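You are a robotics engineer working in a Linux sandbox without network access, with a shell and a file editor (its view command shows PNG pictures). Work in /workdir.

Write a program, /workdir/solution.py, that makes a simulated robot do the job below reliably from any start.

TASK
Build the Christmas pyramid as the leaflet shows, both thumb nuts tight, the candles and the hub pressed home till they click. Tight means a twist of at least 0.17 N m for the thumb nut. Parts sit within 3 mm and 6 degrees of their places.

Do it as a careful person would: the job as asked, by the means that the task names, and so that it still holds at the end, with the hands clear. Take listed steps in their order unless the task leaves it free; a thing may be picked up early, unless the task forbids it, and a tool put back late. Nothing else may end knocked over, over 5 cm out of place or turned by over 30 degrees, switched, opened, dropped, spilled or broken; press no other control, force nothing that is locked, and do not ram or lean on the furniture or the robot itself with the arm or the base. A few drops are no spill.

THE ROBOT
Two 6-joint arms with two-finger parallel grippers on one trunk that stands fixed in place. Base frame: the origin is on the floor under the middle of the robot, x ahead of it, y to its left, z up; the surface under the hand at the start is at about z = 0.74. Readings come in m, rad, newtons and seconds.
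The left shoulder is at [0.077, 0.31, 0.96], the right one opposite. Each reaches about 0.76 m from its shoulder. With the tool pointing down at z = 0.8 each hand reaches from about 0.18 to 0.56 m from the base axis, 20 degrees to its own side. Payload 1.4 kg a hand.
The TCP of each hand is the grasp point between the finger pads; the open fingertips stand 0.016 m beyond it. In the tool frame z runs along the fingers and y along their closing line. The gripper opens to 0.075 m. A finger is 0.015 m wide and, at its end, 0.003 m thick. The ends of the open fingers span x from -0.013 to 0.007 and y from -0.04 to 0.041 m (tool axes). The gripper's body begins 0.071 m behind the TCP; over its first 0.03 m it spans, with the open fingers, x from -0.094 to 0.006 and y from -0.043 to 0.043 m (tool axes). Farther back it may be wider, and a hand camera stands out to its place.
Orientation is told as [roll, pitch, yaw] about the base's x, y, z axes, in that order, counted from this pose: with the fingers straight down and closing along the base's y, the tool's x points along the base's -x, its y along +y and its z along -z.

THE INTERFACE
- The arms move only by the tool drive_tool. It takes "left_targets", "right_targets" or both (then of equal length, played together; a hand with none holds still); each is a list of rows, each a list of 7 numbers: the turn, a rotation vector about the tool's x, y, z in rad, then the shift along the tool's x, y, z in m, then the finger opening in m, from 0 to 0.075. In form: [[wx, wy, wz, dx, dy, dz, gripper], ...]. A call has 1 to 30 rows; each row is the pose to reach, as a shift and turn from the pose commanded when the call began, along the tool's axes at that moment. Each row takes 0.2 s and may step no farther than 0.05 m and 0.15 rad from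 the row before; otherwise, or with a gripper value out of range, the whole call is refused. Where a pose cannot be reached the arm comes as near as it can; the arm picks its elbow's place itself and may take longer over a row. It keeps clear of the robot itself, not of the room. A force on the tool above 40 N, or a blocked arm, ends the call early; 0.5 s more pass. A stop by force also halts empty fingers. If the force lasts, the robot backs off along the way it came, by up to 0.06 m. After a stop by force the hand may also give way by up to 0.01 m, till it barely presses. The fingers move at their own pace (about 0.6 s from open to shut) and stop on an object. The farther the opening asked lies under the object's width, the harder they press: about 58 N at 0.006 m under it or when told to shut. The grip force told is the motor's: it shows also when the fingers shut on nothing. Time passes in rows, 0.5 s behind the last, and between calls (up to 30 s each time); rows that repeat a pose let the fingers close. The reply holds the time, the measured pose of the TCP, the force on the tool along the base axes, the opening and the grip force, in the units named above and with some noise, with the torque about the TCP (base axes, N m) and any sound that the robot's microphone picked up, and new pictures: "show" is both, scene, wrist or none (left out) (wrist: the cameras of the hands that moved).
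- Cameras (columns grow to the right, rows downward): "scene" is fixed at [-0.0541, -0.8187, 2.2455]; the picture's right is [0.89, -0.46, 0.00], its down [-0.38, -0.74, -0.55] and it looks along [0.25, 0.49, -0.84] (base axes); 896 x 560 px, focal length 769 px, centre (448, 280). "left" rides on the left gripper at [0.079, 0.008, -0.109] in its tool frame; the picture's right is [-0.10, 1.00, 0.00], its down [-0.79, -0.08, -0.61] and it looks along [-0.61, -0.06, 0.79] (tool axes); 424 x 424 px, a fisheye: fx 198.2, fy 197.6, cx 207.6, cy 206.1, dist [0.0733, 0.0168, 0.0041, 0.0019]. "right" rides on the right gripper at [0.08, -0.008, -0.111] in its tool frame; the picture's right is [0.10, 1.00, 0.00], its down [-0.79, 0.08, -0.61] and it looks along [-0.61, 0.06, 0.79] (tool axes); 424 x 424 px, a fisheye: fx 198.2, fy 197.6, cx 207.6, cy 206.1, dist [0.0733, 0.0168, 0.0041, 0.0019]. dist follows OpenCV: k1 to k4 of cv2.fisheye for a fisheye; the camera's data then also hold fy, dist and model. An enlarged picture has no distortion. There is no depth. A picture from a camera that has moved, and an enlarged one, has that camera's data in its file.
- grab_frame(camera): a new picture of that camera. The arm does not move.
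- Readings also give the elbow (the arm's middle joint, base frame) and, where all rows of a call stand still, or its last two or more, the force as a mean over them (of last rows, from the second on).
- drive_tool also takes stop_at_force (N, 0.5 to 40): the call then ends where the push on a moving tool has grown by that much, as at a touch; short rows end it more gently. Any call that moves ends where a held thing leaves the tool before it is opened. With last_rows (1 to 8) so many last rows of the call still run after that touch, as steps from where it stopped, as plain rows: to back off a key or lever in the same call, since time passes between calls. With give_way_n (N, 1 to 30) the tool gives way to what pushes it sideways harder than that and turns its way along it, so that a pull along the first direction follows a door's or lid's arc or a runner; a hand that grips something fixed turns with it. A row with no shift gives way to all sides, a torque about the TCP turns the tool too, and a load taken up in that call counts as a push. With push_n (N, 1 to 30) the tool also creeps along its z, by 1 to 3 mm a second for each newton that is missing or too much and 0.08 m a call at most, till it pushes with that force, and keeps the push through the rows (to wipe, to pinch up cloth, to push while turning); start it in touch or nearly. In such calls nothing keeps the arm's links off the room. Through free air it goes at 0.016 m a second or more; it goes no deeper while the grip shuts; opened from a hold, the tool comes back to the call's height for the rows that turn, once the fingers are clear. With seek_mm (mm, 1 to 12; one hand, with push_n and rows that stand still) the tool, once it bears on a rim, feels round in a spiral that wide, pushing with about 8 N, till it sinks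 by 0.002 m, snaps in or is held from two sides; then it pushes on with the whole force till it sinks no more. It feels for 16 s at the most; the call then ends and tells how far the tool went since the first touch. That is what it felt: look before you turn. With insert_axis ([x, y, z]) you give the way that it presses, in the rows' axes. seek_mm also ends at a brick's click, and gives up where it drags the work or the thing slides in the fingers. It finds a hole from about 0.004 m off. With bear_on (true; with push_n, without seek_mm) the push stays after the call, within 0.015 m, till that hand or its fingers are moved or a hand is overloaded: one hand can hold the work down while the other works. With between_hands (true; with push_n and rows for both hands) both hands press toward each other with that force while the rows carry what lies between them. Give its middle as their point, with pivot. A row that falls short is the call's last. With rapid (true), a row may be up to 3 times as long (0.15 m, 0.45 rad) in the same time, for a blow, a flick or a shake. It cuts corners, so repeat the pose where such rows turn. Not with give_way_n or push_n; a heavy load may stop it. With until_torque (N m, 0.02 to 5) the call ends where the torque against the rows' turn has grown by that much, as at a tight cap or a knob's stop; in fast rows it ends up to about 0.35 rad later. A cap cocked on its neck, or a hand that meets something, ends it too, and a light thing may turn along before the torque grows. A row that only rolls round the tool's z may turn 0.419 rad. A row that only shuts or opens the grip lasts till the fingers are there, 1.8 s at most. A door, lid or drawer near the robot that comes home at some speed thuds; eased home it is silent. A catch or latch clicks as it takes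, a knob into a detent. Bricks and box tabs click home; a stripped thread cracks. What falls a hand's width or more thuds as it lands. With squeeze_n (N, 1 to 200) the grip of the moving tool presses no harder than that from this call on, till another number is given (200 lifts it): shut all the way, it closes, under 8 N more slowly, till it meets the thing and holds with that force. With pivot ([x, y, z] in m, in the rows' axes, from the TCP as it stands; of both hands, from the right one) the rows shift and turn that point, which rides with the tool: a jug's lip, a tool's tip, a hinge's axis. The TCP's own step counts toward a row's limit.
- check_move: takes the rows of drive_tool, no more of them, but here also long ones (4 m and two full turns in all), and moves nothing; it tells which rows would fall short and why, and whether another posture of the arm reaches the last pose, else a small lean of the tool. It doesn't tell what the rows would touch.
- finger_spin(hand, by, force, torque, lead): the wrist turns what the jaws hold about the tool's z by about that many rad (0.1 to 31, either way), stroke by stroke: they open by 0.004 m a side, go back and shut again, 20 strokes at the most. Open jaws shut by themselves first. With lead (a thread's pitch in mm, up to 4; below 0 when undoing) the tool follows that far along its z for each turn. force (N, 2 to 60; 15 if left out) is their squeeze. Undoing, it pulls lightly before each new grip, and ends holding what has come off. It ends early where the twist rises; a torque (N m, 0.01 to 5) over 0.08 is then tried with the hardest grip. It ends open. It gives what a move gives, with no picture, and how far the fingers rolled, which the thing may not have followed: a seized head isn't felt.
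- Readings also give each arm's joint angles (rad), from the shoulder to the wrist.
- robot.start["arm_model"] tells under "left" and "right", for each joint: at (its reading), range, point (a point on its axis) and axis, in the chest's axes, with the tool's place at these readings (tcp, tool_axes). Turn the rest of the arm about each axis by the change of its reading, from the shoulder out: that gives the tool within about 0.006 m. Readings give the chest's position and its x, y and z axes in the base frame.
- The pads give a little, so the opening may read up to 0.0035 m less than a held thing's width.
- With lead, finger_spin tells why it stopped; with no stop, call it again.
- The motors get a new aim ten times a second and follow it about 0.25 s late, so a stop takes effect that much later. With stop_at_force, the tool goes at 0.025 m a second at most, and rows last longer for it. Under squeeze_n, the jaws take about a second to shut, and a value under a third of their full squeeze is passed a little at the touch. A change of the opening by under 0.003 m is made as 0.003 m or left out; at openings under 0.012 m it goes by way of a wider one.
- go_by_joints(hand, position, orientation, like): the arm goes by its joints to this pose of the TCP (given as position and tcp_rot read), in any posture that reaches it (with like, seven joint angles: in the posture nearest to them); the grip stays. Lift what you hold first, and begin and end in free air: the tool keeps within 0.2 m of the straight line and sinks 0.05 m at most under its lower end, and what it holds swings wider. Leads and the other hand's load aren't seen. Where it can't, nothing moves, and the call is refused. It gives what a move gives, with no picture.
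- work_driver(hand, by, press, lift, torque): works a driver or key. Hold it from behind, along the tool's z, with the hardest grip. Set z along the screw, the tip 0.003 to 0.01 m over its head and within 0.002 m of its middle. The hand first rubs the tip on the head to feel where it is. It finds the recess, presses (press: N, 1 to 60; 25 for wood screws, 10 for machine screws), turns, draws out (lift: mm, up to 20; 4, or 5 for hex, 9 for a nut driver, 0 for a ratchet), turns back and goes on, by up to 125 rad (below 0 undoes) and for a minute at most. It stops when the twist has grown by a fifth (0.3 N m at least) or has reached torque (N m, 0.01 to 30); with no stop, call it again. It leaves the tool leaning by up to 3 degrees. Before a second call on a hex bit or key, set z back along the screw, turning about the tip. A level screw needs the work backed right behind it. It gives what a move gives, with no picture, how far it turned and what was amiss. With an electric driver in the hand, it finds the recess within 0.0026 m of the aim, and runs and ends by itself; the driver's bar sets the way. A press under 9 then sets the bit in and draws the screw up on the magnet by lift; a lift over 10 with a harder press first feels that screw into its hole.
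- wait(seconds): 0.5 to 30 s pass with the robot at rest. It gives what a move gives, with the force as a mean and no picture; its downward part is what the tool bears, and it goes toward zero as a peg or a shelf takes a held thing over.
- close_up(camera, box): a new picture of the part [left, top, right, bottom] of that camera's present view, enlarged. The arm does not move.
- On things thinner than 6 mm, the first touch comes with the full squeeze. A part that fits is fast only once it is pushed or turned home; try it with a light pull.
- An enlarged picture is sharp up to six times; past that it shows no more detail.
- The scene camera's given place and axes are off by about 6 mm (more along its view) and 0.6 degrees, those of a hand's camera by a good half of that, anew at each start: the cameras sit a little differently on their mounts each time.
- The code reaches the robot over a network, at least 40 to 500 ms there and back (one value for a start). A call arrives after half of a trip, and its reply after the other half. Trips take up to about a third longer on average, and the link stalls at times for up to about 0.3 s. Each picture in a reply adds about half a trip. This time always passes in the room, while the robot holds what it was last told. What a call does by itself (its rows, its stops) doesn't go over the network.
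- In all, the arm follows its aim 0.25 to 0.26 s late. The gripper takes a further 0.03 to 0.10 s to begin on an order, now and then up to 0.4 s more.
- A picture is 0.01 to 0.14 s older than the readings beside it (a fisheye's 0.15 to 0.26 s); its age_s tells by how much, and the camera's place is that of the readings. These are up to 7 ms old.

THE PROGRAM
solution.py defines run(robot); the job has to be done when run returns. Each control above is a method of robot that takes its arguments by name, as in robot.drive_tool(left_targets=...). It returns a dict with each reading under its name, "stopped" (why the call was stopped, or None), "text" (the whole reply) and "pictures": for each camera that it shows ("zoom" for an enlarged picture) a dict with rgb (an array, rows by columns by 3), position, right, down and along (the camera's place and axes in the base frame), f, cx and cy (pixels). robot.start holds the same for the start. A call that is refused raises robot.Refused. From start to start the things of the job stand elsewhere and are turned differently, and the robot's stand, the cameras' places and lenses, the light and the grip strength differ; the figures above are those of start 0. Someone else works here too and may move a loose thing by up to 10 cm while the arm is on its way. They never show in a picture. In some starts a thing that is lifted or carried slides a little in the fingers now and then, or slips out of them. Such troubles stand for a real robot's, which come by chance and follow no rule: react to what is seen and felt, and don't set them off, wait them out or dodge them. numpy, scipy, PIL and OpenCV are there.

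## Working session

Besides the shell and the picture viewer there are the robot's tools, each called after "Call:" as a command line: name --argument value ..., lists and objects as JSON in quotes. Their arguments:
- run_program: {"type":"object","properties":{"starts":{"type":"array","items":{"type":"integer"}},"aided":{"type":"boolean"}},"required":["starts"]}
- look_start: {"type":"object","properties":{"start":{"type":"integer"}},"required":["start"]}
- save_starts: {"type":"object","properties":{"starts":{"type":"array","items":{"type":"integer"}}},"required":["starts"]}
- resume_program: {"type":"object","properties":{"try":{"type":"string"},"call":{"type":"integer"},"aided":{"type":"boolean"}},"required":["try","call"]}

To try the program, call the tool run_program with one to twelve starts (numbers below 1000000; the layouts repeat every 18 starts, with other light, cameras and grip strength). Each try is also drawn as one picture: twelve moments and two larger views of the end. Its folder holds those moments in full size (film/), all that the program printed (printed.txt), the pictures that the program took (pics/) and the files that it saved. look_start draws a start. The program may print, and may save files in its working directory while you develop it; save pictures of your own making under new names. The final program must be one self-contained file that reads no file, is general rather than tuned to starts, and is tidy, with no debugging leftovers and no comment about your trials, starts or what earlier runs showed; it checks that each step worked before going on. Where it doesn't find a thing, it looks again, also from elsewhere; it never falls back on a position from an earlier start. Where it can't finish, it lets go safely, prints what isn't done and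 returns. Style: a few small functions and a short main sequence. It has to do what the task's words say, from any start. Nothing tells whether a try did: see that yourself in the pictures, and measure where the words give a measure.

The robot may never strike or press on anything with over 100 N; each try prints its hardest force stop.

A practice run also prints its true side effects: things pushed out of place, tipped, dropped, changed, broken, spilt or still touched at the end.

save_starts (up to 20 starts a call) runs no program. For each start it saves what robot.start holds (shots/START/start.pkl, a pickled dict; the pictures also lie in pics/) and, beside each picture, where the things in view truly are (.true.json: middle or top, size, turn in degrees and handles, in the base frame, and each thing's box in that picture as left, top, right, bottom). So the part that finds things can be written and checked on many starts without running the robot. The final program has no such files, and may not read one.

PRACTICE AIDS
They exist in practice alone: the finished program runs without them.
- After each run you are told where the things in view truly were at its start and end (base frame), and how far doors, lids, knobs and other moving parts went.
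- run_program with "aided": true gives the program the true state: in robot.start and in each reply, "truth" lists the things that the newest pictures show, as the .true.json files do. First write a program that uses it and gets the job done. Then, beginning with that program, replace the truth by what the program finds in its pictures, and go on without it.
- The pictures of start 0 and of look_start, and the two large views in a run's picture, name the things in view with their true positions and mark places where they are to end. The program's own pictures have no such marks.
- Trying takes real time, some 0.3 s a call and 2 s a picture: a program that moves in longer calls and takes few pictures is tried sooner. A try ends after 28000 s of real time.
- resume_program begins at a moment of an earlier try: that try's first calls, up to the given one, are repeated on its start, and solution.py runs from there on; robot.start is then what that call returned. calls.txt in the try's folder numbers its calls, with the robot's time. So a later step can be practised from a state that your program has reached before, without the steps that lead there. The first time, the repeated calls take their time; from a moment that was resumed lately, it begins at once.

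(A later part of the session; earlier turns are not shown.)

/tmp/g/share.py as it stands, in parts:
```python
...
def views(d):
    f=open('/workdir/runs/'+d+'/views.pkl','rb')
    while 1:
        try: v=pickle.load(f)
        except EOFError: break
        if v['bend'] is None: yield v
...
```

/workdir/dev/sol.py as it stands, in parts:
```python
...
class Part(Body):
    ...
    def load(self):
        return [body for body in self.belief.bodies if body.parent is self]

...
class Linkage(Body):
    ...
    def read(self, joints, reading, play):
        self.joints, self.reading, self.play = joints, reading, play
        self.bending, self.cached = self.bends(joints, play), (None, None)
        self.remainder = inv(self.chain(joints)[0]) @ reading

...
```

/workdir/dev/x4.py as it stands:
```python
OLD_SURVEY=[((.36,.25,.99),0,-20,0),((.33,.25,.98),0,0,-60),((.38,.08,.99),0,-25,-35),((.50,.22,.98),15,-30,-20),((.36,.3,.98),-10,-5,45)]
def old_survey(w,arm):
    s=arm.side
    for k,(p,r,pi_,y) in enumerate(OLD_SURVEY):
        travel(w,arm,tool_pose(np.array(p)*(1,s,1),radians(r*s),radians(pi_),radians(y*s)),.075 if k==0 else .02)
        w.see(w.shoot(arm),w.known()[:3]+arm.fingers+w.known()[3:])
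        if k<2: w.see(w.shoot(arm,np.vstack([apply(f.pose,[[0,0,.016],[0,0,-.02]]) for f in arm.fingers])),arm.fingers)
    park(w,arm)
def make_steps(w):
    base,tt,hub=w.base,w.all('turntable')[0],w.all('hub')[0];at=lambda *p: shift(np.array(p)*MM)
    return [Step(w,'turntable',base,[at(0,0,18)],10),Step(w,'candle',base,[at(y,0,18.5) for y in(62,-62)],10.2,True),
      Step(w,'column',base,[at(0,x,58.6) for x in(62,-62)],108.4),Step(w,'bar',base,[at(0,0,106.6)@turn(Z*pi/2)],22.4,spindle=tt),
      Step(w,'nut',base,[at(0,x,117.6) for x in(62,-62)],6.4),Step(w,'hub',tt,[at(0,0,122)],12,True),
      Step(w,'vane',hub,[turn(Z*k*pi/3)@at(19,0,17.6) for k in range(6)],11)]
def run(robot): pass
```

```bash
cd /workdir/runs/045_start187; sed -n '1330,1420p' dev.log | grep -v miss | cut -c1-190 | tail -32; sed -n '1505,1521p' dev.log | grep -v miss | cut -c1-190; grep -h "TIGHT" ../045*/dev.log | tr '\n' ';'; grep -n "hover\|PECK\|nudged\|lowered\|LEFT\|JUDGE" ../045_start191/dev.log | tail -32 | cut -c1-150
```

```text
1117   drive l 2  at [395.6  77.4 876.6] aim-at [-10.17   0.12   3.05] F [6.9, -4.3, 1.1] w 23.4 58.5 
1117 TW 1 41.60 0.24 0.14 [ 13.24 -15.1   11.37  29.69  -8.89 -21.03]
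1118   drive l 2  at [395.9  77.3 876.4] aim-at [-10.8   -0.08   3.01] F [10.0, -5.1, 0.4] w 23.4 58.1 
1118 TW 1 41.66 0.33 0.23 [ 14.39 -15.77  12.13  30.32  -9.14 -19.87]
1119   drive l 2  at [395.6  77.6 876.3] aim-at [-10.49  -0.3    2.99] F [7.3, -4.3, -0.4] w 23.4 57.6 
1119 TW 1 41.73 0.43 0.33 [ 15.02 -18.6   16.44  26.94  -7.57 -34.26]
1120   drive l 2  at [395.9  77.2 876.1] aim-at [-10.51   0.49   3.19] F [7.4, -3.6, -1.0] w 23.8 57.8 
1120 TW 1 41.79 0.63 0.53 [ 15.81 -17.03  13.8   36.53  -2.01 -58.41]
1120 TIGHT 0.63 0.1 41.79499999999995
1122   drive l 2  at [397.   77.4 875.9] aim-at [-1.1  -1.54  1.38] F [-1.8, 1.6, -1.4] w 23.8 57.8 
1123   drive r 2  at [387.6 -29.3 847.9] aim-at [ 5.21 -0.32  0.52] F [-1.2, -0.2, -0.4] w 42.2 0.0 
1125   drive r 10  at [390.  -84.3 873.3] aim-at [3.49 0.91 8.96] F [-0.8, 0.4, -2.5] w 42.2 0.0 
1126   drive l 2  at [397.8  77.8 876.2] aim-at [-0.8  -1.74  0.89] F [2.9, -2.4, 0.7] w 32.7 0.0 
1128   drive l 7  at [396.9  78.8 910.7] aim-at [-0.1  -2.44  8.34] F [-1.4, 1.1, -3.7] w 32.7 0.0 
1128 see v141 base 0.79/115 s2.4 d2.7/6.5 | turn 0.77/135 s3.3 d0.5/0.3 | colu 0.75/30 s2.4 d0.5/0.4 | colu 0.79/54 s1.8 d0.3/0.2 | bar 0.83/89 s1.3 d0.2/0.1 | cand 0.83/31 s3.8 d0.6/0.4 | c
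1128 SAVED call 810 nut
1128 travel left 0 [4. 4.]
1135   drive l 31  at [249.7 419.8 990.5] aim-at [-3.34 -2.48  1.76] F [4.2, 1.6, 0.1] w 32.7 0.0 
1135 travel right 1 [4. 4.]
1141   drive r 21  at [ 542.5 -379.9  801.1] aim-at [-7.03 -2.1  -9.31] F [0.0, -0.1, 2.5] w 74.9 0.0 
1141 travel right 0 [4. 4.]
1146   drive r 25  at [ 534.3 -376.9  798. ] aim-at [-2.43  0.4  -4.94] F [0.6, -0.1, 1.0] w 74.9 0.1 
1146 ACCEPT True nut 0.75 [ 568.13 -390.07  752.31] [ 0.89  0.45 -0.01] 0.48/125 0.51/90 0.42/55 0.37/135 0.34/90 0.38/45 0.35/125 0.34/90 0.41/55 0.42/135 0.40/90 0.34/45 0.38/180 0.47/0 0.
1146 see v142 
1146 see v143 
1146 plan nut right 7.87 (-3.9 8.5 10.7 mm | 76.4 22.2 13.7 deg) True
1164   drive r 2  at [ 533.5 -377.3  797.3] aim-at [1.01 0.74 0.7 ] F [-2.7, 1.3, -0.1] w 37.6 0.1 
1164 travel right 0 [4. 4.]
1166   drive r 10  at [ 548.4 -363.1  782.5] aim-at [ 2.11  0.49 -3.62] F [-4.2, -0.2, 1.1] w 37.6 0.0 
1166 see v144 nut 0.00/130 s0.0 d0.0/0.0
1166 TROUBLE the nut is not seen where it should be 
1167   drive r 2  at [ 548.4 -363.6  782.7] aim-at [ 0.25  0.86 -0.29] F [-0.1, 1.1, -0.1] w 37.6 0.1 
1242 ACCEPT True vane 0.68 [ 540.17 -179.41  762.88] [0.09 0.01 1.  ] 0.73/5 0.71/2
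1242 ACCEPT True vane 0.70 [ 473.5  -282.49  762.41] [-0.04  0.    1.  ] 0.73/3 0.73/2
1242 ACCEPT True vane 0.67 [ 373.46 -288.47  755.24] [0.21 0.49 0.84] 0.72/33 0.54/0
1242 recheck candle 0.79 [0.82 0.87 0.81 0.82 0.79 0.81 0.71 0.7 ]
1242 recheck candle 0.81 [0.84 0.88 0.83 0.85 0.82 0.8  0.66 0.7 ]
1242 SAVED call 888 stock
1242 travel right 0 [4. 4.]
1253   drive r 19  at [ 473.6 -376.6  825.9] aim-at [ 5.21 -0.86 -3.02] F [-4.3, 0.6, 0.2] w 74.6 0.0 
1253 travel right 0 [4. 4.]
1258   drive r 25  at [ 476.4 -377.6  827.8] aim-at [ 0.4  -0.05 -3.06] F [-2.9, 0.8, 1.5] w 74.6 0.0 
1258 ACCEPT False nut 0.54 [ 499.09 -389.48  752.31] [ 0.03 -0.02  1.  ] 0.36/125 0.43/90 0.44/55 0.43/135 0.39/90 0.44/45 0.37/125 0.47/90 0.45/55 0.30/135 0.45/90 0.40/45 0.40/180 0.47/0 0
1258 see v153 
1258 see v154 
1258 TROUBLE the nut is not where it was 
1258 travel right 0 [4. 4.]
839 TIGHT 0.56 0.1 41.72999999999996;1178 TIGHT 0.74 0.11 41.59999999999996;1056 TIGHT 0.62 0.1 42.24999999999994;1394 TIGHT 0.57 0.095 41.599999999999966;756 TIGHT 0.59 0.11 41.859999999999964;1047 TIGHT 0.57 0.11 41.59999999999996;822 TIGHT 0.67 0.1 41.98999999999995;1148 TIGHT 0.72 0.11 41.66499999999996;727 TIGHT 0.71 0.11 42.05499999999995;1015 TIGHT 0.66 0.11 41.85999999999995;942 TIGHT 0.56 0.11 41.79499999999996;1290 TIGHT 0.62 0.09 41.72999999999998;1170 TIGHT 0.59 0.1 42.05499999999995;1536 TIGHT 0.65 0.1 41.599999999999966;1120 TIGHT 0.63 0.1 41.79499999999995;1687 TIGHT 0.66 0.09 41.599999999999966;956 TIGHT 0.6 0.11 41.924999999999955;1319 TIGHT 0.56 0.11 41.989999999999945;862 TIGHT 0.55 0.11 41.85999999999997;1216 TIGHT 0.54 0.09 41.859999999999964;866 TIGHT 0.59 0.11 41.924999999999955;1196 TIGHT 0.57 0.09 41.599999999999966;801 TIGHT 0.72 0.11 41.85999999999996;1104 TIGHT 0.61 0.1 41.85999999999995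;297:232 JUDGE candle (2.3 -1.1 -2.8 mm | 0.1 0.4 0.4 deg) True
298:232 LEFT candle True True
328:247 hover [-2.38  1.    4.84]
331:250 PECK column 0.0 [ 0.36  0.62 -7.52]
335:251 lowered (-0.6 0.1 86.6 mm | -0.5 -0.1 -0.2 deg)
339:255 lowered (-0.3 -1.1 11.1 mm | -0.4 0.3 0.2 deg)
343:256 lowered (0.4 -0.2 0.6 mm | -0.4 0.2 -0.5 deg)
348:259 JUDGE column (0.4 -0.0 0.6 mm | -0.8 0.4 -0.4 deg) True
349:259 LEFT column True False
376:274 hover [-0.17  0.04  7.12]
379:277 PECK column 0.0 [ 1.02 -0.71 -9.07]
383:278 lowered (-0.6 0.1 87.7 mm | 0.2 -0.3 -0.4 deg)
387:282 lowered (1.0 2.0 15.0 mm | 0.7 -0.7 -0.6 deg)
391:283 lowered (1.7 1.8 0.3 mm | 0.3 -0.4 -0.1 deg)
396:287 JUDGE column (1.7 2.0 -0.6 mm | -0.6 0.4 0.1 deg) True
397:287 LEFT column True False
424:308 hover [-0.49 -1.58  4.92]
427:310 PECK bar 0.0 [ 0.2   0.04 -8.28]
431:312 hover [ 0.66 -0.25  5.53]
434:314 PECK bar 0.0 [-0.28 -0.01 -7.58]
438:316 lowered (0.5 -0.7 -0.5 mm | -0.2 0.1 0.1 deg)
443:320 JUDGE bar (0.6 -0.5 0.1 mm | -0.2 0.3 -0.1 deg) True
444:320 LEFT bar True False
643:535 hover [ 0.32 -0.09  4.95]
646:538 PECK nut 0.0 [ 0.57  0.01 -5.19]
650:539 lowered (0.7 -0.2 1.2 mm | -0.1 0.4 0.0 deg)
655:542 JUDGE nut (0.9 0.0 0.8 mm | 0.2 0.5 0.1 deg) True
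656:542 LEFT nut True False
1081:845 hover [-0.41  0.16  3.5 ]
1084:848 PECK nut 0.0 [-1.24 -0.37 -5.88]
1089:851 JUDGE nut (0.3 -1.0 0.5 mm | -0.0 0.4 -0.1 deg) True
1090:851 LEFT nut True False
```

```bash
cd /workdir/runs/045_start186; python3 - <<'E'
import cv2,numpy as np
ims=[cv2.resize(cv2.imread(f'v{n:03d}.jpg'),(560,560)) for n in (9,89,100)]
cv2.imwrite('/tmp/b186.png',np.hstack(ims))
E
cd ..; for d in 045*; do echo -n "$d: "; grep -o "base [01]\.[0-9]*/[0-9]*" $d/dev.log | awk '{split($2,a,"/"); print a[1]}' | sort -n | awk '{v[NR]=$1} END{print NR, v[1], v[int(NR/10)+1], v[int(NR/2)]}'; done; cat /workdir/dev/p05_vision.py
```

```text
045_start180: 88 0.21 0.69 0.80
045_start181: 80 0.16 0.67 0.79
045_start182: 78 0.20 0.72 0.80
045_start183: 82 0.57 0.74 0.81
045_start184: 76 0.57 0.74 0.80
045_start185: 83 0.60 0.72 0.81
045_start186: 93 0.16 0.53 0.61
045_start187: 89 0.13 0.69 0.77
045_start188: 84 0.22 0.72 0.78
045_start189: 83 0.52 0.70 0.78
045_start190: 77 0.57 0.67 0.77
045_start191: 84 0.62 0.73 0.80


# ---------------------------------------------------------------- pictures

def tone_of(rgb):
    red, green, blue = np.moveaxis(np.log(rgb + np.float32(8)), -1, 0)
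    return np.stack([(red + green + blue) / 3, red - green, green - blue], -1)


def table_tone(rgb):
    """The tone of the green table top, against which all other tones are told."""
    tone = tone_of(cv2.blur(rgb, (5, 5)).astype('f4'))
    bright = tone[tone[..., 0] > 4.6]
    green = bright[bright[:, 1] < np.percentile(bright[:, 1], 5) + 0.045]
    return np.r_[5.14, np.median(green[:, 1:], axis=0)].astype('f4')


def likeness(tone, material):
    away, width = tone - TONES[material, :3], TONES[material, 3:] + (0, 0.02, 0.03)
    return (1 + np.square((away + away[..., :1] * DEEPENING[material]) / width).sum(-1) / 8) ** -2


class View:
    """One picture with its lens; the camera is a body whose pose the filter keeps."""

    def __init__(self, picture, camera=None, white=0):
        self.camera, self.white, self.rgb = camera, white, picture['rgb']
        self.focal = np.array([picture['f'], picture.get('fy', picture['f'])], 'f4')
        self.centre = np.array([picture['cx'], picture['cy']], 'f4') - 0.5
        self.size = np.array(self.rgb.shape[1::-1])
        self.bend = np.array(picture['dist'], 'f4') if picture.get('model') == 'fisheye' else None
        self.smooth = cv2.GaussianBlur(self.rgb.astype('f4'), (0, 0), 0.7)
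        self.free = np.pad(np.ones(self.size[::-1] - 8, bool), 4)
        if self.bend is not None:
            self.free &= norm(self.pixels() - self.centre, axis=-1) < 225

    @cached_property
    def likenesses(self):
        """How much each pixel, at half the size, looks like each material."""
        tone = tone_of(cv2.resize(self.smooth, None, fx=0.5, fy=0.5, interpolation=cv2.INTER_AREA)) - self.white
        return np.array([likeness(tone, material) for material in range(len(TONES))], 'f2')

    def pixels(self):
        return np.indices(self.size).T

    def warp(self, theta):
        return theta * (1 + np.polyval(self.bend[::-1], theta ** 2) * theta ** 2)

    def project(self, local):
        if self.bend is None:
            return self.centre + self.focal * local[..., :2] / np.maximum(local[..., 2:], 1e-3)
        off = np.hypot(local[..., :1], local[..., 1:2]) + 1e-12
        return self.centre + self.focal * local[..., :2] / off * self.warp(np.arctan2(off, local[..., 2:]))

    def rays(self, pixels):
        flat = (pixels - self.centre) / self.focal
        if self.bend is None:
            return unit(np.c_[flat, np.ones(len(flat))])
        table = np.linspace(0, 1.6, 800)
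        theta = np.interp(norm(flat, axis=1), self.warp(table), table)[:, None]
        return np.c_[unit(flat) * sin(theta), cos(theta)]

    def index(self, pixels):
        column, row = np.moveaxis(np.clip(pixels + 0.5, 0, self.size[0] - 1).astype(int), -1, 0)
        return row, column

    def holds(self, pixels):
        return self.free[self.index(pixels)]

    def colours(self, pixels):
        return cv2.remap(self.smooth, pixels.astype('f4'), None, cv2.INTER_LINEAR, borderMode=cv2.BORDER_REPLICATE)


def cast(solids, origin, rays):
    """Distance, material and number of the first solid along each ray; the table is number -1."""
    reach = np.where(rays[:, 2] < -0.02, (TABLE - origin[2]) / np.minimum(rays[:, 2], -0.02), 9.0)
    material, number = np.full(len(rays), TABLETOP), np.full(len(rays), -1)
    for k, (shape, pose) in enumerate(solids):
        found, paint = shape.cast(pose[:3, :3].T @ (origin - pose[:3, 3]), rays @ pose[:3, :3])
        nearer = found < reach
        reach[nearer], material[nearer], number[nearer] = found[nearer], paint[nearer], k
    return reach, material, number


class Outline:
    """The edge points of one solid that a view should show, with their normals in the picture."""

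    def __init__(self, view, shape, pose, solids):
        self.view, eye = view, view.camera.pose
        local = inv(eye) @ pose
        sight = unit(apply(inv(local), (0, 0, 0)) - shape.points)
        one, other = (np.einsum('ij,ij->i', normal, sight) for normal in (shape.one, shape.other))
        rim = (one * other < 0) & ~shape.is_hole
        keep = np.flatnonzero(rim | (np.where(shape.is_hole, one, np.minimum(one, other) * shape.crease) > 0.15))
        points = apply(local, shape.points[keep])
        pixels = view.project(points)
        seen = np.flatnonzero(view.holds(pixels) & (points[:, 2] > 0.02))
        gap = np.clip(np.ptp(pixels[seen], axis=0).max() / 35, 2, 8) if len(seen) else 1
        seen = seen[np.unique(np.round(pixels[seen] / gap) @ (1, 4096), return_index=True)[1]]
        keep, points, pixels = keep[seen], points[seen], pixels[seen]
        hole = shape.is_hole[keep]
        slope = np.stack([view.project(points + 1e-5 * axis) - pixels for axis in local[:3, :3].T], -1) / 1e-5
        along = np.einsum('nij,nj->ni', slope, shape.tangents[keep])
        normal = unit(along[:, ::-1] * (1, -1))
        gain = np.einsum('ni,nij->nj', normal, slope)
        outward = shape.other[keep] + shape.one[keep] * ~hole[:, None]
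        sign = np.where(np.einsum('nj,nj->n', gain, outward) < 0, -1, 1)[:, None]
        normal, gain, scale = normal * sign, gain * sign, norm(gain, axis=1)
        reach, behind, number = cast(solids, eye[:3, 3], view.rays(pixels + 1.5 * normal) @ eye[:3, :3].T)
        depth, paint = shape.cast(apply(inv(local), (0, 0, 0)), view.rays(pixels - 1.5 * normal) @ local[:3, :3])
        inside = np.where(np.isfinite(depth) & ~hole, paint, shape.material[keep])
        slack = 0.5 * MM + np.where(rim[keep], 1.5, 7) / scale
        ok = ((reach > norm(points, axis=1) - slack) | (number < 0)) & (norm(along, axis=1) > 0.25 * scale)
        self.index, self.pixels, self.normal, self.scale = keep[ok], pixels[ok], normal[ok], scale[ok]
        self.inside, self.outside = inside[ok], np.where(hole, DARK, behind)[ok]
        self.unknown = (reach > 0.7)[ok, None]   # the room behind may have any colour
        self.rows = np.c_[np.cross(shape.points[self.index], gain[ok]), gain[ok]]
        self.sight = apply(inv(local), (0, 0, 0)) - shape.middle

    def edges(self, reach):
        """Where edges cross each normal within reach, in pixels, and how well they suit the outline."""
        steps, side = np.arange(-reach - 2, reach + 3), self.normal[:, None, ::-1] * (1, -1)
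        line = self.pixels[:, None] + steps[:, None] * self.normal[:, None]
        rgb = sum(self.view.colours(line + k * side) for k in (-1.2, 0, 1.2)) / 3
        tone = tone_of(rgb) - self.view.white
        rise = norm(rgb[:, 2:] - rgb[:, :-2], axis=-1)
        before, here, after = rise[:, :-2], rise[:, 1:-1], rise[:, 2:]
        peak = (here >= after) & (here > before)
        place = steps[2:-2] + peak * 0.5 * (before - after) / np.minimum(before - 2 * here + after, -1e-6)
        jump = norm((tone[:, 3:-1] - tone[:, 1:-3]) * (0.45, 1, 1), axis=-1)
        inside = likeness(tone[:, :-4], self.inside[:, None])
        outside = np.maximum(likeness(tone[:, 4:], self.outside[:, None]), 0.7 * self.unknown)
        return place, peak * np.clip((jump - 0.012) / 0.1, 0, 1) * (0.08 + inside) * (0.25 + 0.75 * outside)


def best_step(rows, strength, mean, cov, blur):
    """Samples the motions that the belief allows for the one that puts most points on edges."""
    values, vectors = np.linalg.eigh(cov)
    root = vectors * np.sqrt(np.maximum(values, 0))
    moves, reach = (rows @ root).astype('f4'), strength.shape[1] // 2
    starts = (rows @ mean + reach + 0.5).astype('f4')
    centre, width, lines = np.zeros(len(mean)), np.eye(len(mean)), np.arange(len(rows)) * (2 * reach + 1)
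    for sigma in np.geomspace(max(blur, 1.3), 1.3, 5):
        near = cv2.GaussianBlur(strength.astype('f4'), (0, 1), sigma, borderType=cv2.BORDER_CONSTANT)
        merit = np.log(0.06 + near * (2.5 * sigma)).ravel() * min(1, 60 / len(rows))
        tries = centre + RANDOM.standard_normal((500, len(mean))) @ width.T
        places = np.clip(starts + tries.astype('f4') @ moves.T, 0, 2 * reach).astype(int)
        score = merit[lines + places].sum(1) - 0.5 * np.square(tries).sum(1)
        best = tries[np.argsort(-score)[:25]]
        centre = (best.mean(0) + best[0]) / 2
        width = np.linalg.cholesky(0.85 * np.cov(best.T) + 0.15 * width @ width.T + 1e-9 * np.eye(len(mean)))
    return mean + root @ best[0]


class Fit:
    """The change of the estimates that lays a part's outline on the edges in a view."""

    def __init__(self, world, part, view):
        self.belief, self.part, self.before = world.belief, part, world.belief.estimates()
        self.change, self.expected = np.zeros(len(self.belief.cov)), 0
        for stage in range(5):
            self.outline, self.share, self.count = Outline(view, part.shape, part.pose, world.solids(view)), 0.0, 0
            self.expected = self.expected or len(self.outline.rows)
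            if len(self.outline.rows) < 10 or self.improve(0.4 ** stage) < 0.7 + 0.3 * stage:
                break
        self.belief.step(self.before, 0 * self.change)

    def improve(self, trust):
        outline, rows = self.outline, self.outline.rows
        self.link = self.part.link(outline.view.camera)
        shared = self.belief.cov @ self.link.T
        cov, mean = self.link @ shared, -self.link @ self.change
        doubt = trust * np.sqrt(np.mean(np.sum(rows @ cov * rows, axis=1)))
        place, strength = outline.edges(int(np.clip(4 * doubt, 5, 70)))
        step = best_step(rows, strength, mean * (trust == 1), cov * trust ** 2, doubt / 2) if doubt > 1.2 else 0 * mean
        noise = (0.5 ** 2 + (0.08 * MM * outline.scale) ** 2) * max(1, len(rows) / 30)
        for sigma in (2.2, 1.6, 1.2, 1.0, 1.0):
            match = strength * np.exp(-0.5 * np.square((place - (rows @ step)[:, None]) / sigma))
            total = match.sum(1)
            weight, offset = total / (total + 0.03), (match * place).sum(1) / (total + 1e-9)
            self.information = rows.T * (weight / noise) @ rows
            self.pull = rows.T @ (weight / noise * offset) - self.information @ mean
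            gain = np.linalg.solve(np.eye(6) + self.information @ cov, self.pull)
            step = mean + cov @ gain
        self.change = shared @ gain
        self.belief.step(self.before, self.change)
        plain = np.where(outline.inside == outline.outside, 0.3, 1)
        self.share, self.count = np.average(total / (total + 0.06), weights=plain), len(rows)
        self.surprise = np.sqrt(max(gain @ cov @ gain, 0))  #DEV
        return np.sqrt(np.mean(np.square(rows @ step)))

    def keep(self):
        """The models' sizes are not exact, so the distance from the camera counts for less."""
        depth = np.r_[0, 0, 0, self.outline.sight * 0.13 * MM / self.part.shape.radius]
        soften = inv(np.eye(6) + self.information @ (np.diag(spread(0.08, 0.08) ** 2) + np.outer(depth, depth)))
        self.belief.absorb(self.before, self.link, soften @ self.information, soften @ self.pull)
```

View /tmp/b186.png

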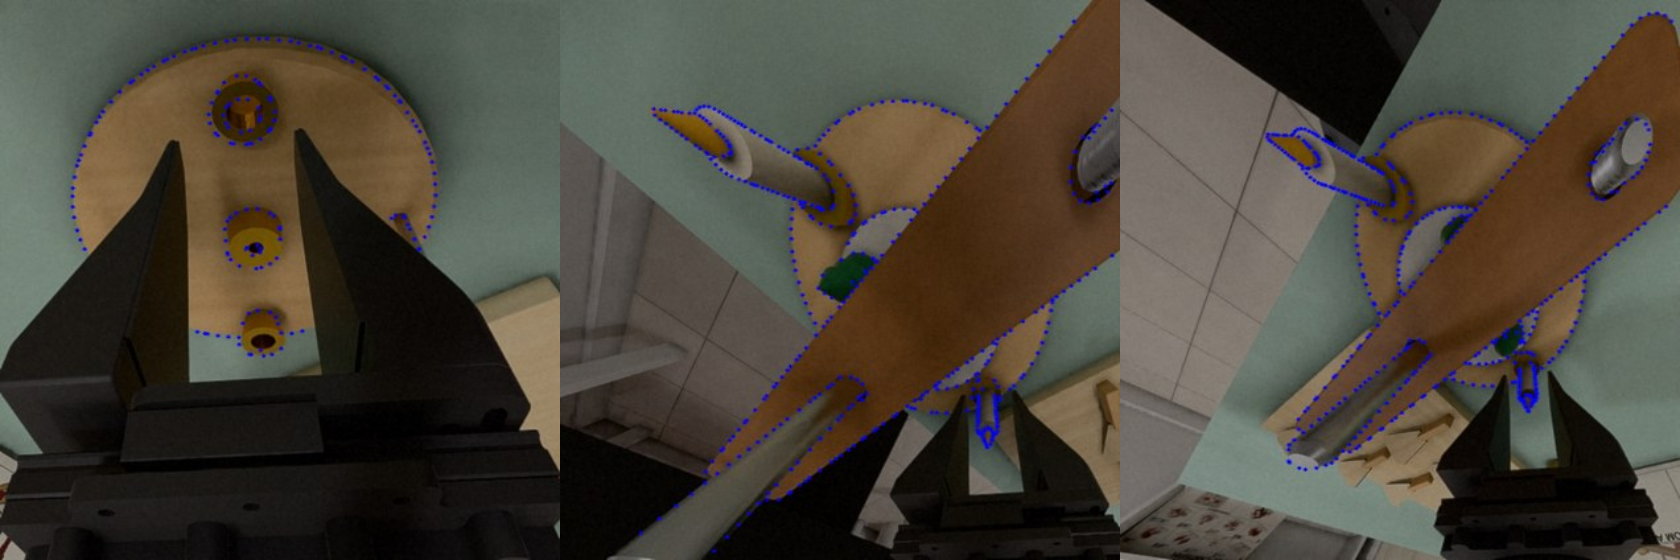

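```bash
cd /workdir/runs; grep -n "TONES\|DEEPENING" -A0 ../dev/p0[23]*.py; grep -n "^TONES" -B3 -A22 ../dev/p02_shapes.py; cat > /tmp/br.py <<'E'
import sys,glob,pickle,cv2,numpy as np,re
def tone_of(rgb):
    r,g,b=np.moveaxis(np.log(rgb+np.float32(8)),-1,0);return np.stack([(r+g+b)/3,r-g,g-b],-1)
for d in sorted(glob.glob('045*')+glob.glob('041*')):
    V=[]
    with open(d+'/views.pkl','rb') as f:
        while True:
            try: V.append(pickle.load(f))
            except EOFError: break
    out={}
    for v in V[:140]:
        rgb=cv2.imdecode(v['png'],1);t=tone_of(cv2.blur(rgb,(5,5))[::4,::4].astype('f4'))
        w=np.asarray(v['white'])
        m=(np.abs(t[...,1]-w[1])<.04)&(np.abs(t[...,2]-w[2])<.04)&(t[...,0]>4.2)
        side=min(v['hands'],key=lambda h:np.linalg.norm(h[1][:3,3]-v['cam'][:3,3]))[0]
        if m.mean()>.05: out.setdefault(side,[]).append((np.median(t[m][:,0]),v['bend'] is not None))
    s=d
    for side in (1,-1):
        a=np.array(out[side]);s+='  | %s first %.2f fish %.2f  zoom p10/50/90 %s'%('LR'[side<0],a[0,0],np.median(a[a[:,1]==1,0]),np.percentile(a[a[:,1]==0,0],(10,50,90)).round(2))
    sh=[float(x) for x in re.findall(r'base ([01]\.\d+)/',open(d+'/dev.log').read())]
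    print(s,' base share %.2f'%np.median(sh))
E
time python3 /tmp/br.py
```

```text
../dev/p02_shapes.py:6:TONES = np.array([
--
../dev/p02_shapes.py:22:DEEPENING = np.zeros((len(TONES), 3))   # wood has a richer colour in the shade
../dev/p02_shapes.py:23:DEEPENING[[PINE, BEECH]] = (0, 0.07, 0.15), (0, 0.18, 0.55)
3-# ---------------------------------------------------------------- shapes (sizes in mm)
4-
5-# Mean and spread of each material's tone: log brightness, log red/green, log green/blue.
6:TONES = np.array([
7-    [-0.05, 0.00, 0.00, 0.30, 0.025, 0.025],   # table
8-    [0.05, 0.255, 0.165, 0.28, 0.025, 0.035],  # pine
9-    [-0.15, 0.375, 0.385, 0.32, 0.03, 0.06],   # beech
10-    [-1.10, 1.35, 0.05, 0.40, 0.35, 0.25],     # red
11-    [-0.50, 0.39, 0.95, 0.42, 0.06, 0.33],     # gold
12-    [-0.45, 0.19, 0.10, 0.42, 0.06, 0.10],     # steel
13-    [-0.05, 0.16, -0.02, 0.30, 0.03, 0.04],    # snow
14-    [-0.20, 0.24, 0.11, 0.28, 0.035, 0.06],    # wax
15-    [-1.35, -0.60, 0.45, 0.35, 0.28, 0.17],    # fir
16-    [-0.70, 0.52, 0.52, 0.30, 0.07, 0.15],     # walnut
17-    [-1.40, 0.45, 0.35, 0.60, 0.45, 0.40],     # dark: burnt rims, holes
18-    [-1.60, 0.14, -0.03, 0.45, 0.12, 0.14],    # black
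19-    [-0.15, 0.42, 0.70, 0.40, 0.10, 0.35],     # flame
20-    [0.00, 0.17, 0.01, 0.35, 0.035, 0.05]])    # paper
21-TABLETOP, PINE, BEECH, RED, GOLD, STEEL, SNOW, WAX, FIR, WALNUT, DARK, BLACK, FLAME, PAPER = range(14)
22-DEEPENING = np.zeros((len(TONES), 3))   # wood has a richer colour in the shade
23-DEEPENING[[PINE, BEECH]] = (0, 0.07, 0.15), (0, 0.18, 0.55)
24-
25-
26-def circle(radius, z=0.0, at=(0, 0), sides=40):
27-    a = np.arange(sides) * 2 * pi / sides
28-    return np.c_[at[0] + radius * cos(a), at[1] + radius * sin(a), np.full(sides, z)]
041_start135  | L first 4.83 fish 4.82  zoom p10/50/90 [4.78 4.88 4.96]  | R first 5.23 fish 5.20  zoom p10/50/90 [5.11 5.2  5.29]  base share 0.69
041_start141  | L first 4.87 fish 4.93  zoom p10/50/90 [4.83 4.94 5.07]  | R first 5.20 fish 5.10  zoom p10/50/90 [4.89 5.1  5.24]  base share 0.70
041_start142  | L first 5.17 fish 5.14  zoom p10/50/90 [5.06 5.17 5.26]  | R first 5.19 fish 5.20  zoom p10/50/90 [5.02 5.15 5.28]  base share 0.77
041_start143  | L first 5.17 fish 5.12  zoom p10/50/90 [5.02 5.17 5.22]  | R first 5.31 fish 5.27  zoom p10/50/90 [4.99 5.17 5.36]  base share 0.80
041_start145  | L first 4.99 fish 4.99  zoom p10/50/90 [4.91 5.01 5.12]  | R first 5.23 fish 5.19  zoom p10/50/90 [4.98 5.18 5.3 ]  base share 0.77
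041_start147  | L first 5.05 fish 5.01  zoom p10/50/90 [4.91 5.01 5.14]  | R first 5.20 fish 5.20  zoom p10/50/90 [4.96 5.18 5.27]  base share 0.74
041_start150  | L first 5.07 fish 5.06  zoom p10/50/90 [4.99 5.14 5.28]  | R first 5.22 fish 5.25  zoom p10/50/90 [4.98 5.15 5.27]  base share 0.77
041_start153  | L first 5.06 fish 5.07  zoom p10/50/90 [4.97 5.09 5.19]  | R first 5.27 fish 5.25  zoom p10/50/90 [5.19 5.25 5.36]  base share 0.77
041_start158  | L first 5.11 fish 5.07  zoom p10/50/90 [4.97 5.08 5.22]  | R first 5.23 fish 5.16  zoom p10/50/90 [5.08 5.17 5.3 ]  base share 0.76
041_start160  | L first 5.02 fish 5.07  zoom p10/50/90 [5.05 5.18 5.3 ]  | R first 5.40 fish 5.38  zoom p10/50/90 [5.19 5.33 5.41]  base share 0.78
041_start168  | L first 5.08 fish 5.02  zoom p10/50/90 [4.98 5.11 5.22]  | R first 5.32 fish 5.25  zoom p10/50/90 [5.22 5.32 5.44]  base share 0.79
041_start176  | L first 5.16 fish 5.14  zoom p10/50/90 [4.97 5.11 5.23]  | R first 5.25 fish 5.23  zoom p10/50/90 [5.05 5.19 5.32]  base share 0.75
045_start180  | L first 5.15 fish 5.06  zoom p10/50/90 [5.02 5.11 5.18]  | R first 5.28 fish 5.17  zoom p10/50/90 [4.98 5.2  5.31]  base share 0.80
045_start181  | L first 5.07 fish 5.09  zoom p10/50/90 [4.99 5.1  5.21]  | R first 5.29 fish 5.25  zoom p10/50/90 [4.99 5.26 5.35]  base share 0.79
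045_start182  | L first 5.18 fish 5.16  zoom p10/50/90 [5.01 5.12 5.24]  | R first 5.22 fish 5.18  zoom p10/50/90 [4.94 5.24 5.37]  base share 0.80
045_start183  | L first 5.17 fish 5.13  zoom p10/50/90 [5.   5.15 5.27]  | R first 5.27 fish 5.26  zoom p10/50/90 [4.98 5.26 5.33]  base share 0.81
045_start184  | L first 5.12 fish 5.09  zoom p10/50/90 [4.93 5.08 5.2 ]  | R first 5.33 fish 5.31  zoom p10/50/90 [5.12 5.34 5.44]  base share 0.80
045_start185  | L first 5.23 fish 5.23  zoom p10/50/90 [5.14 5.24 5.31]  | R first 5.23 fish 5.18  zoom p10/50/90 [4.92 5.19 5.34]  base share 0.81
045_start186  | L first 4.69 fish 4.66  zoom p10/50/90 [4.68 4.8  4.89]  | R first 5.17 fish 5.10  zoom p10/50/90 [5.06 5.2  5.3 ]  base share 0.62
045_start187  | L first 5.18 fish 5.14  zoom p10/50/90 [5.02 5.13 5.26]  | R first 5.14 fish 5.09  zoom p10/50/90 [4.95 5.09 5.22]  base share 0.78
045_start188  | L first 5.07 fish 5.07  zoom p10/50/90 [4.99 5.08 5.16]  | R first 5.24 fish 5.24  zoom p10/50/90 [5.08 5.2  5.4 ]  base share 0.78
045_start189  | L first 5.11 fish 5.10  zoom p10/50/90 [5.05 5.16 5.24]  | R first 5.29 fish 5.26  zoom p10/50/90 [5.17 5.26 5.37]  base share 0.79
045_start190  | L first 5.14 fish 5.10  zoom p10/50/90 [4.99 5.08 5.18]  | R first 5.45 fish 5.38  zoom p10/50/90 [5.1  5.32 5.42]  base share 0.77
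045_start191  | L first 5.15 fish 5.13  zoom p10/50/90 [5.05 5.15 5.25]  | R first 5.26 fish 5.20  zoom p10/50/90 [5.03 5.24 5.35]  base share 0.80
real	0m12.174s
user	0m10.008s
sys	0m0.668s
```

```bash
cat /tmp/g/share.py; cat /workdir/dev/xo.py | head -60; ls /workdir/runs/042_start186/pics | head -8
```

```text
import sys
src=open('new.py').read()
src=src.replace("0.7 * self.unknown","OPT['u'] * self.unknown").replace("outline.outside, 0.3, 1)","outline.outside, OPT['p'], 1)")
OPT=dict(u=0,p=.3);exec(src);DEV['quiet']=1;dev_log=lambda *a:0
HAND={s:palm_shape(s).done() for s in(-1,1)};FING=[finger_shape(s).done() for s in(-1,1)]
class W: pass
def share(v,i,pose,doubt):
    w=W();w.belief=Belief();cam=Body(w.belief,v['cam'],np.zeros(6));p=Part(w.belief,v['parts'][i][0]);p.put(pose,doubt)
    view=View(dict(rgb=cv2.imdecode(v['png'],1),f=v['focal'][0],fy=v['focal'][1],cx=v['centre'][0]+.5,cy=v['centre'][1]+.5),cam,v['white'])
    rest=[(SHAPES[k],q) for j,(k,q,_) in enumerate(v['parts']) if j!=i]+[x for s,q,f in v['hands'] for x in[(HAND[s],q),*zip(FING,f)]]
    w.solids=lambda view:rest+[p.solid];out=[]
    for u,pl in((0,.3),(.7,.3),(.7,.1)):
        OPT.update(u=u,p=pl);f=Fit(w,p,view);out.append(f.share)
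    return np.array(out),f.count,f.outline.unknown.mean() if f.count else 0
def views(d):
    f=open('/workdir/runs/'+d+'/views.pkl','rb')
    while 1:
        try: v=pickle.load(f)
        except EOFError: break
        if v['bend'] is None: yield v
def centred(v):
    best=[]
    for i,(k,p,f) in enumerate(v['parts']):
        if k in FLAT: continue
        l=apply(inv(v['cam']),apply(p,SHAPES[k].middle));px=v['focal']*l[:2]/max(l[2],1e-3)+v['centre']
        best.append((norm(px-v['centre']*0-np.array(cv2.imdecode(v['png'],1).shape[1::-1])/2),i))
    return min(best)[1] if best else None
if __name__=='__main__':
  R=[];D=[];U=[];rng=np.random.default_rng(0)
  for d in sys.argv[1:]:
    for v in views(d):
        i=centred(v)
        if i is None: continue
        k,p,f=v['parts'][i]
        if d.endswith('135') and v['n'] in(120,121,122,229,230,231): print(v['n'],k,*share(v,i,p,spread(1,.7)))
        if p[2,3]>.9 and f:
            s,c,u=share(v,i,p,spread(1,.7))
            if u>.3: U.append(np.r_[s,share(v,i,p@shift(.03*unit(rng.normal(size=3))),spread(6,5))[0]])
        if k=='vane' and .752<p[2,3]<.775 and f:
            R.append(share(v,i,p,spread(1,.7))[0]);a=rng.uniform(0,7);s,c,u=share(v,i,shift(.025*np.r_[cos(a),sin(a),0])@turn(Z*rng.uniform(0,7),apply(p,SHAPES[k].middle))@p,spread(8,4))
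            if c>30: D.append(s)
  for n,A in(('on board',R),('decoy',D),('against room true|decoy',U)): print(n,len(A),'\n',np.percentile(A,[0,10,50,90,100],axis=0).round(2))
exec(open('/workdir/dev/x4.py').read().split('def run')[0])
def offline(s):
    class R: pass
    r=R();r.start=pickle.load(open(f'/workdir/shots/{s}/start.pkl','rb'));w=World(r);dev_seed(w,s);return w
def base_step(w):
    return Step(w,'base',Body(w.belief,np.eye(4),np.zeros(6)),[clear_spot(w)],0)
000_left.json
000_left.png
000_right.json
000_right.png
000_scene.json
000_scene.png
008_left.json
008_left.png
```

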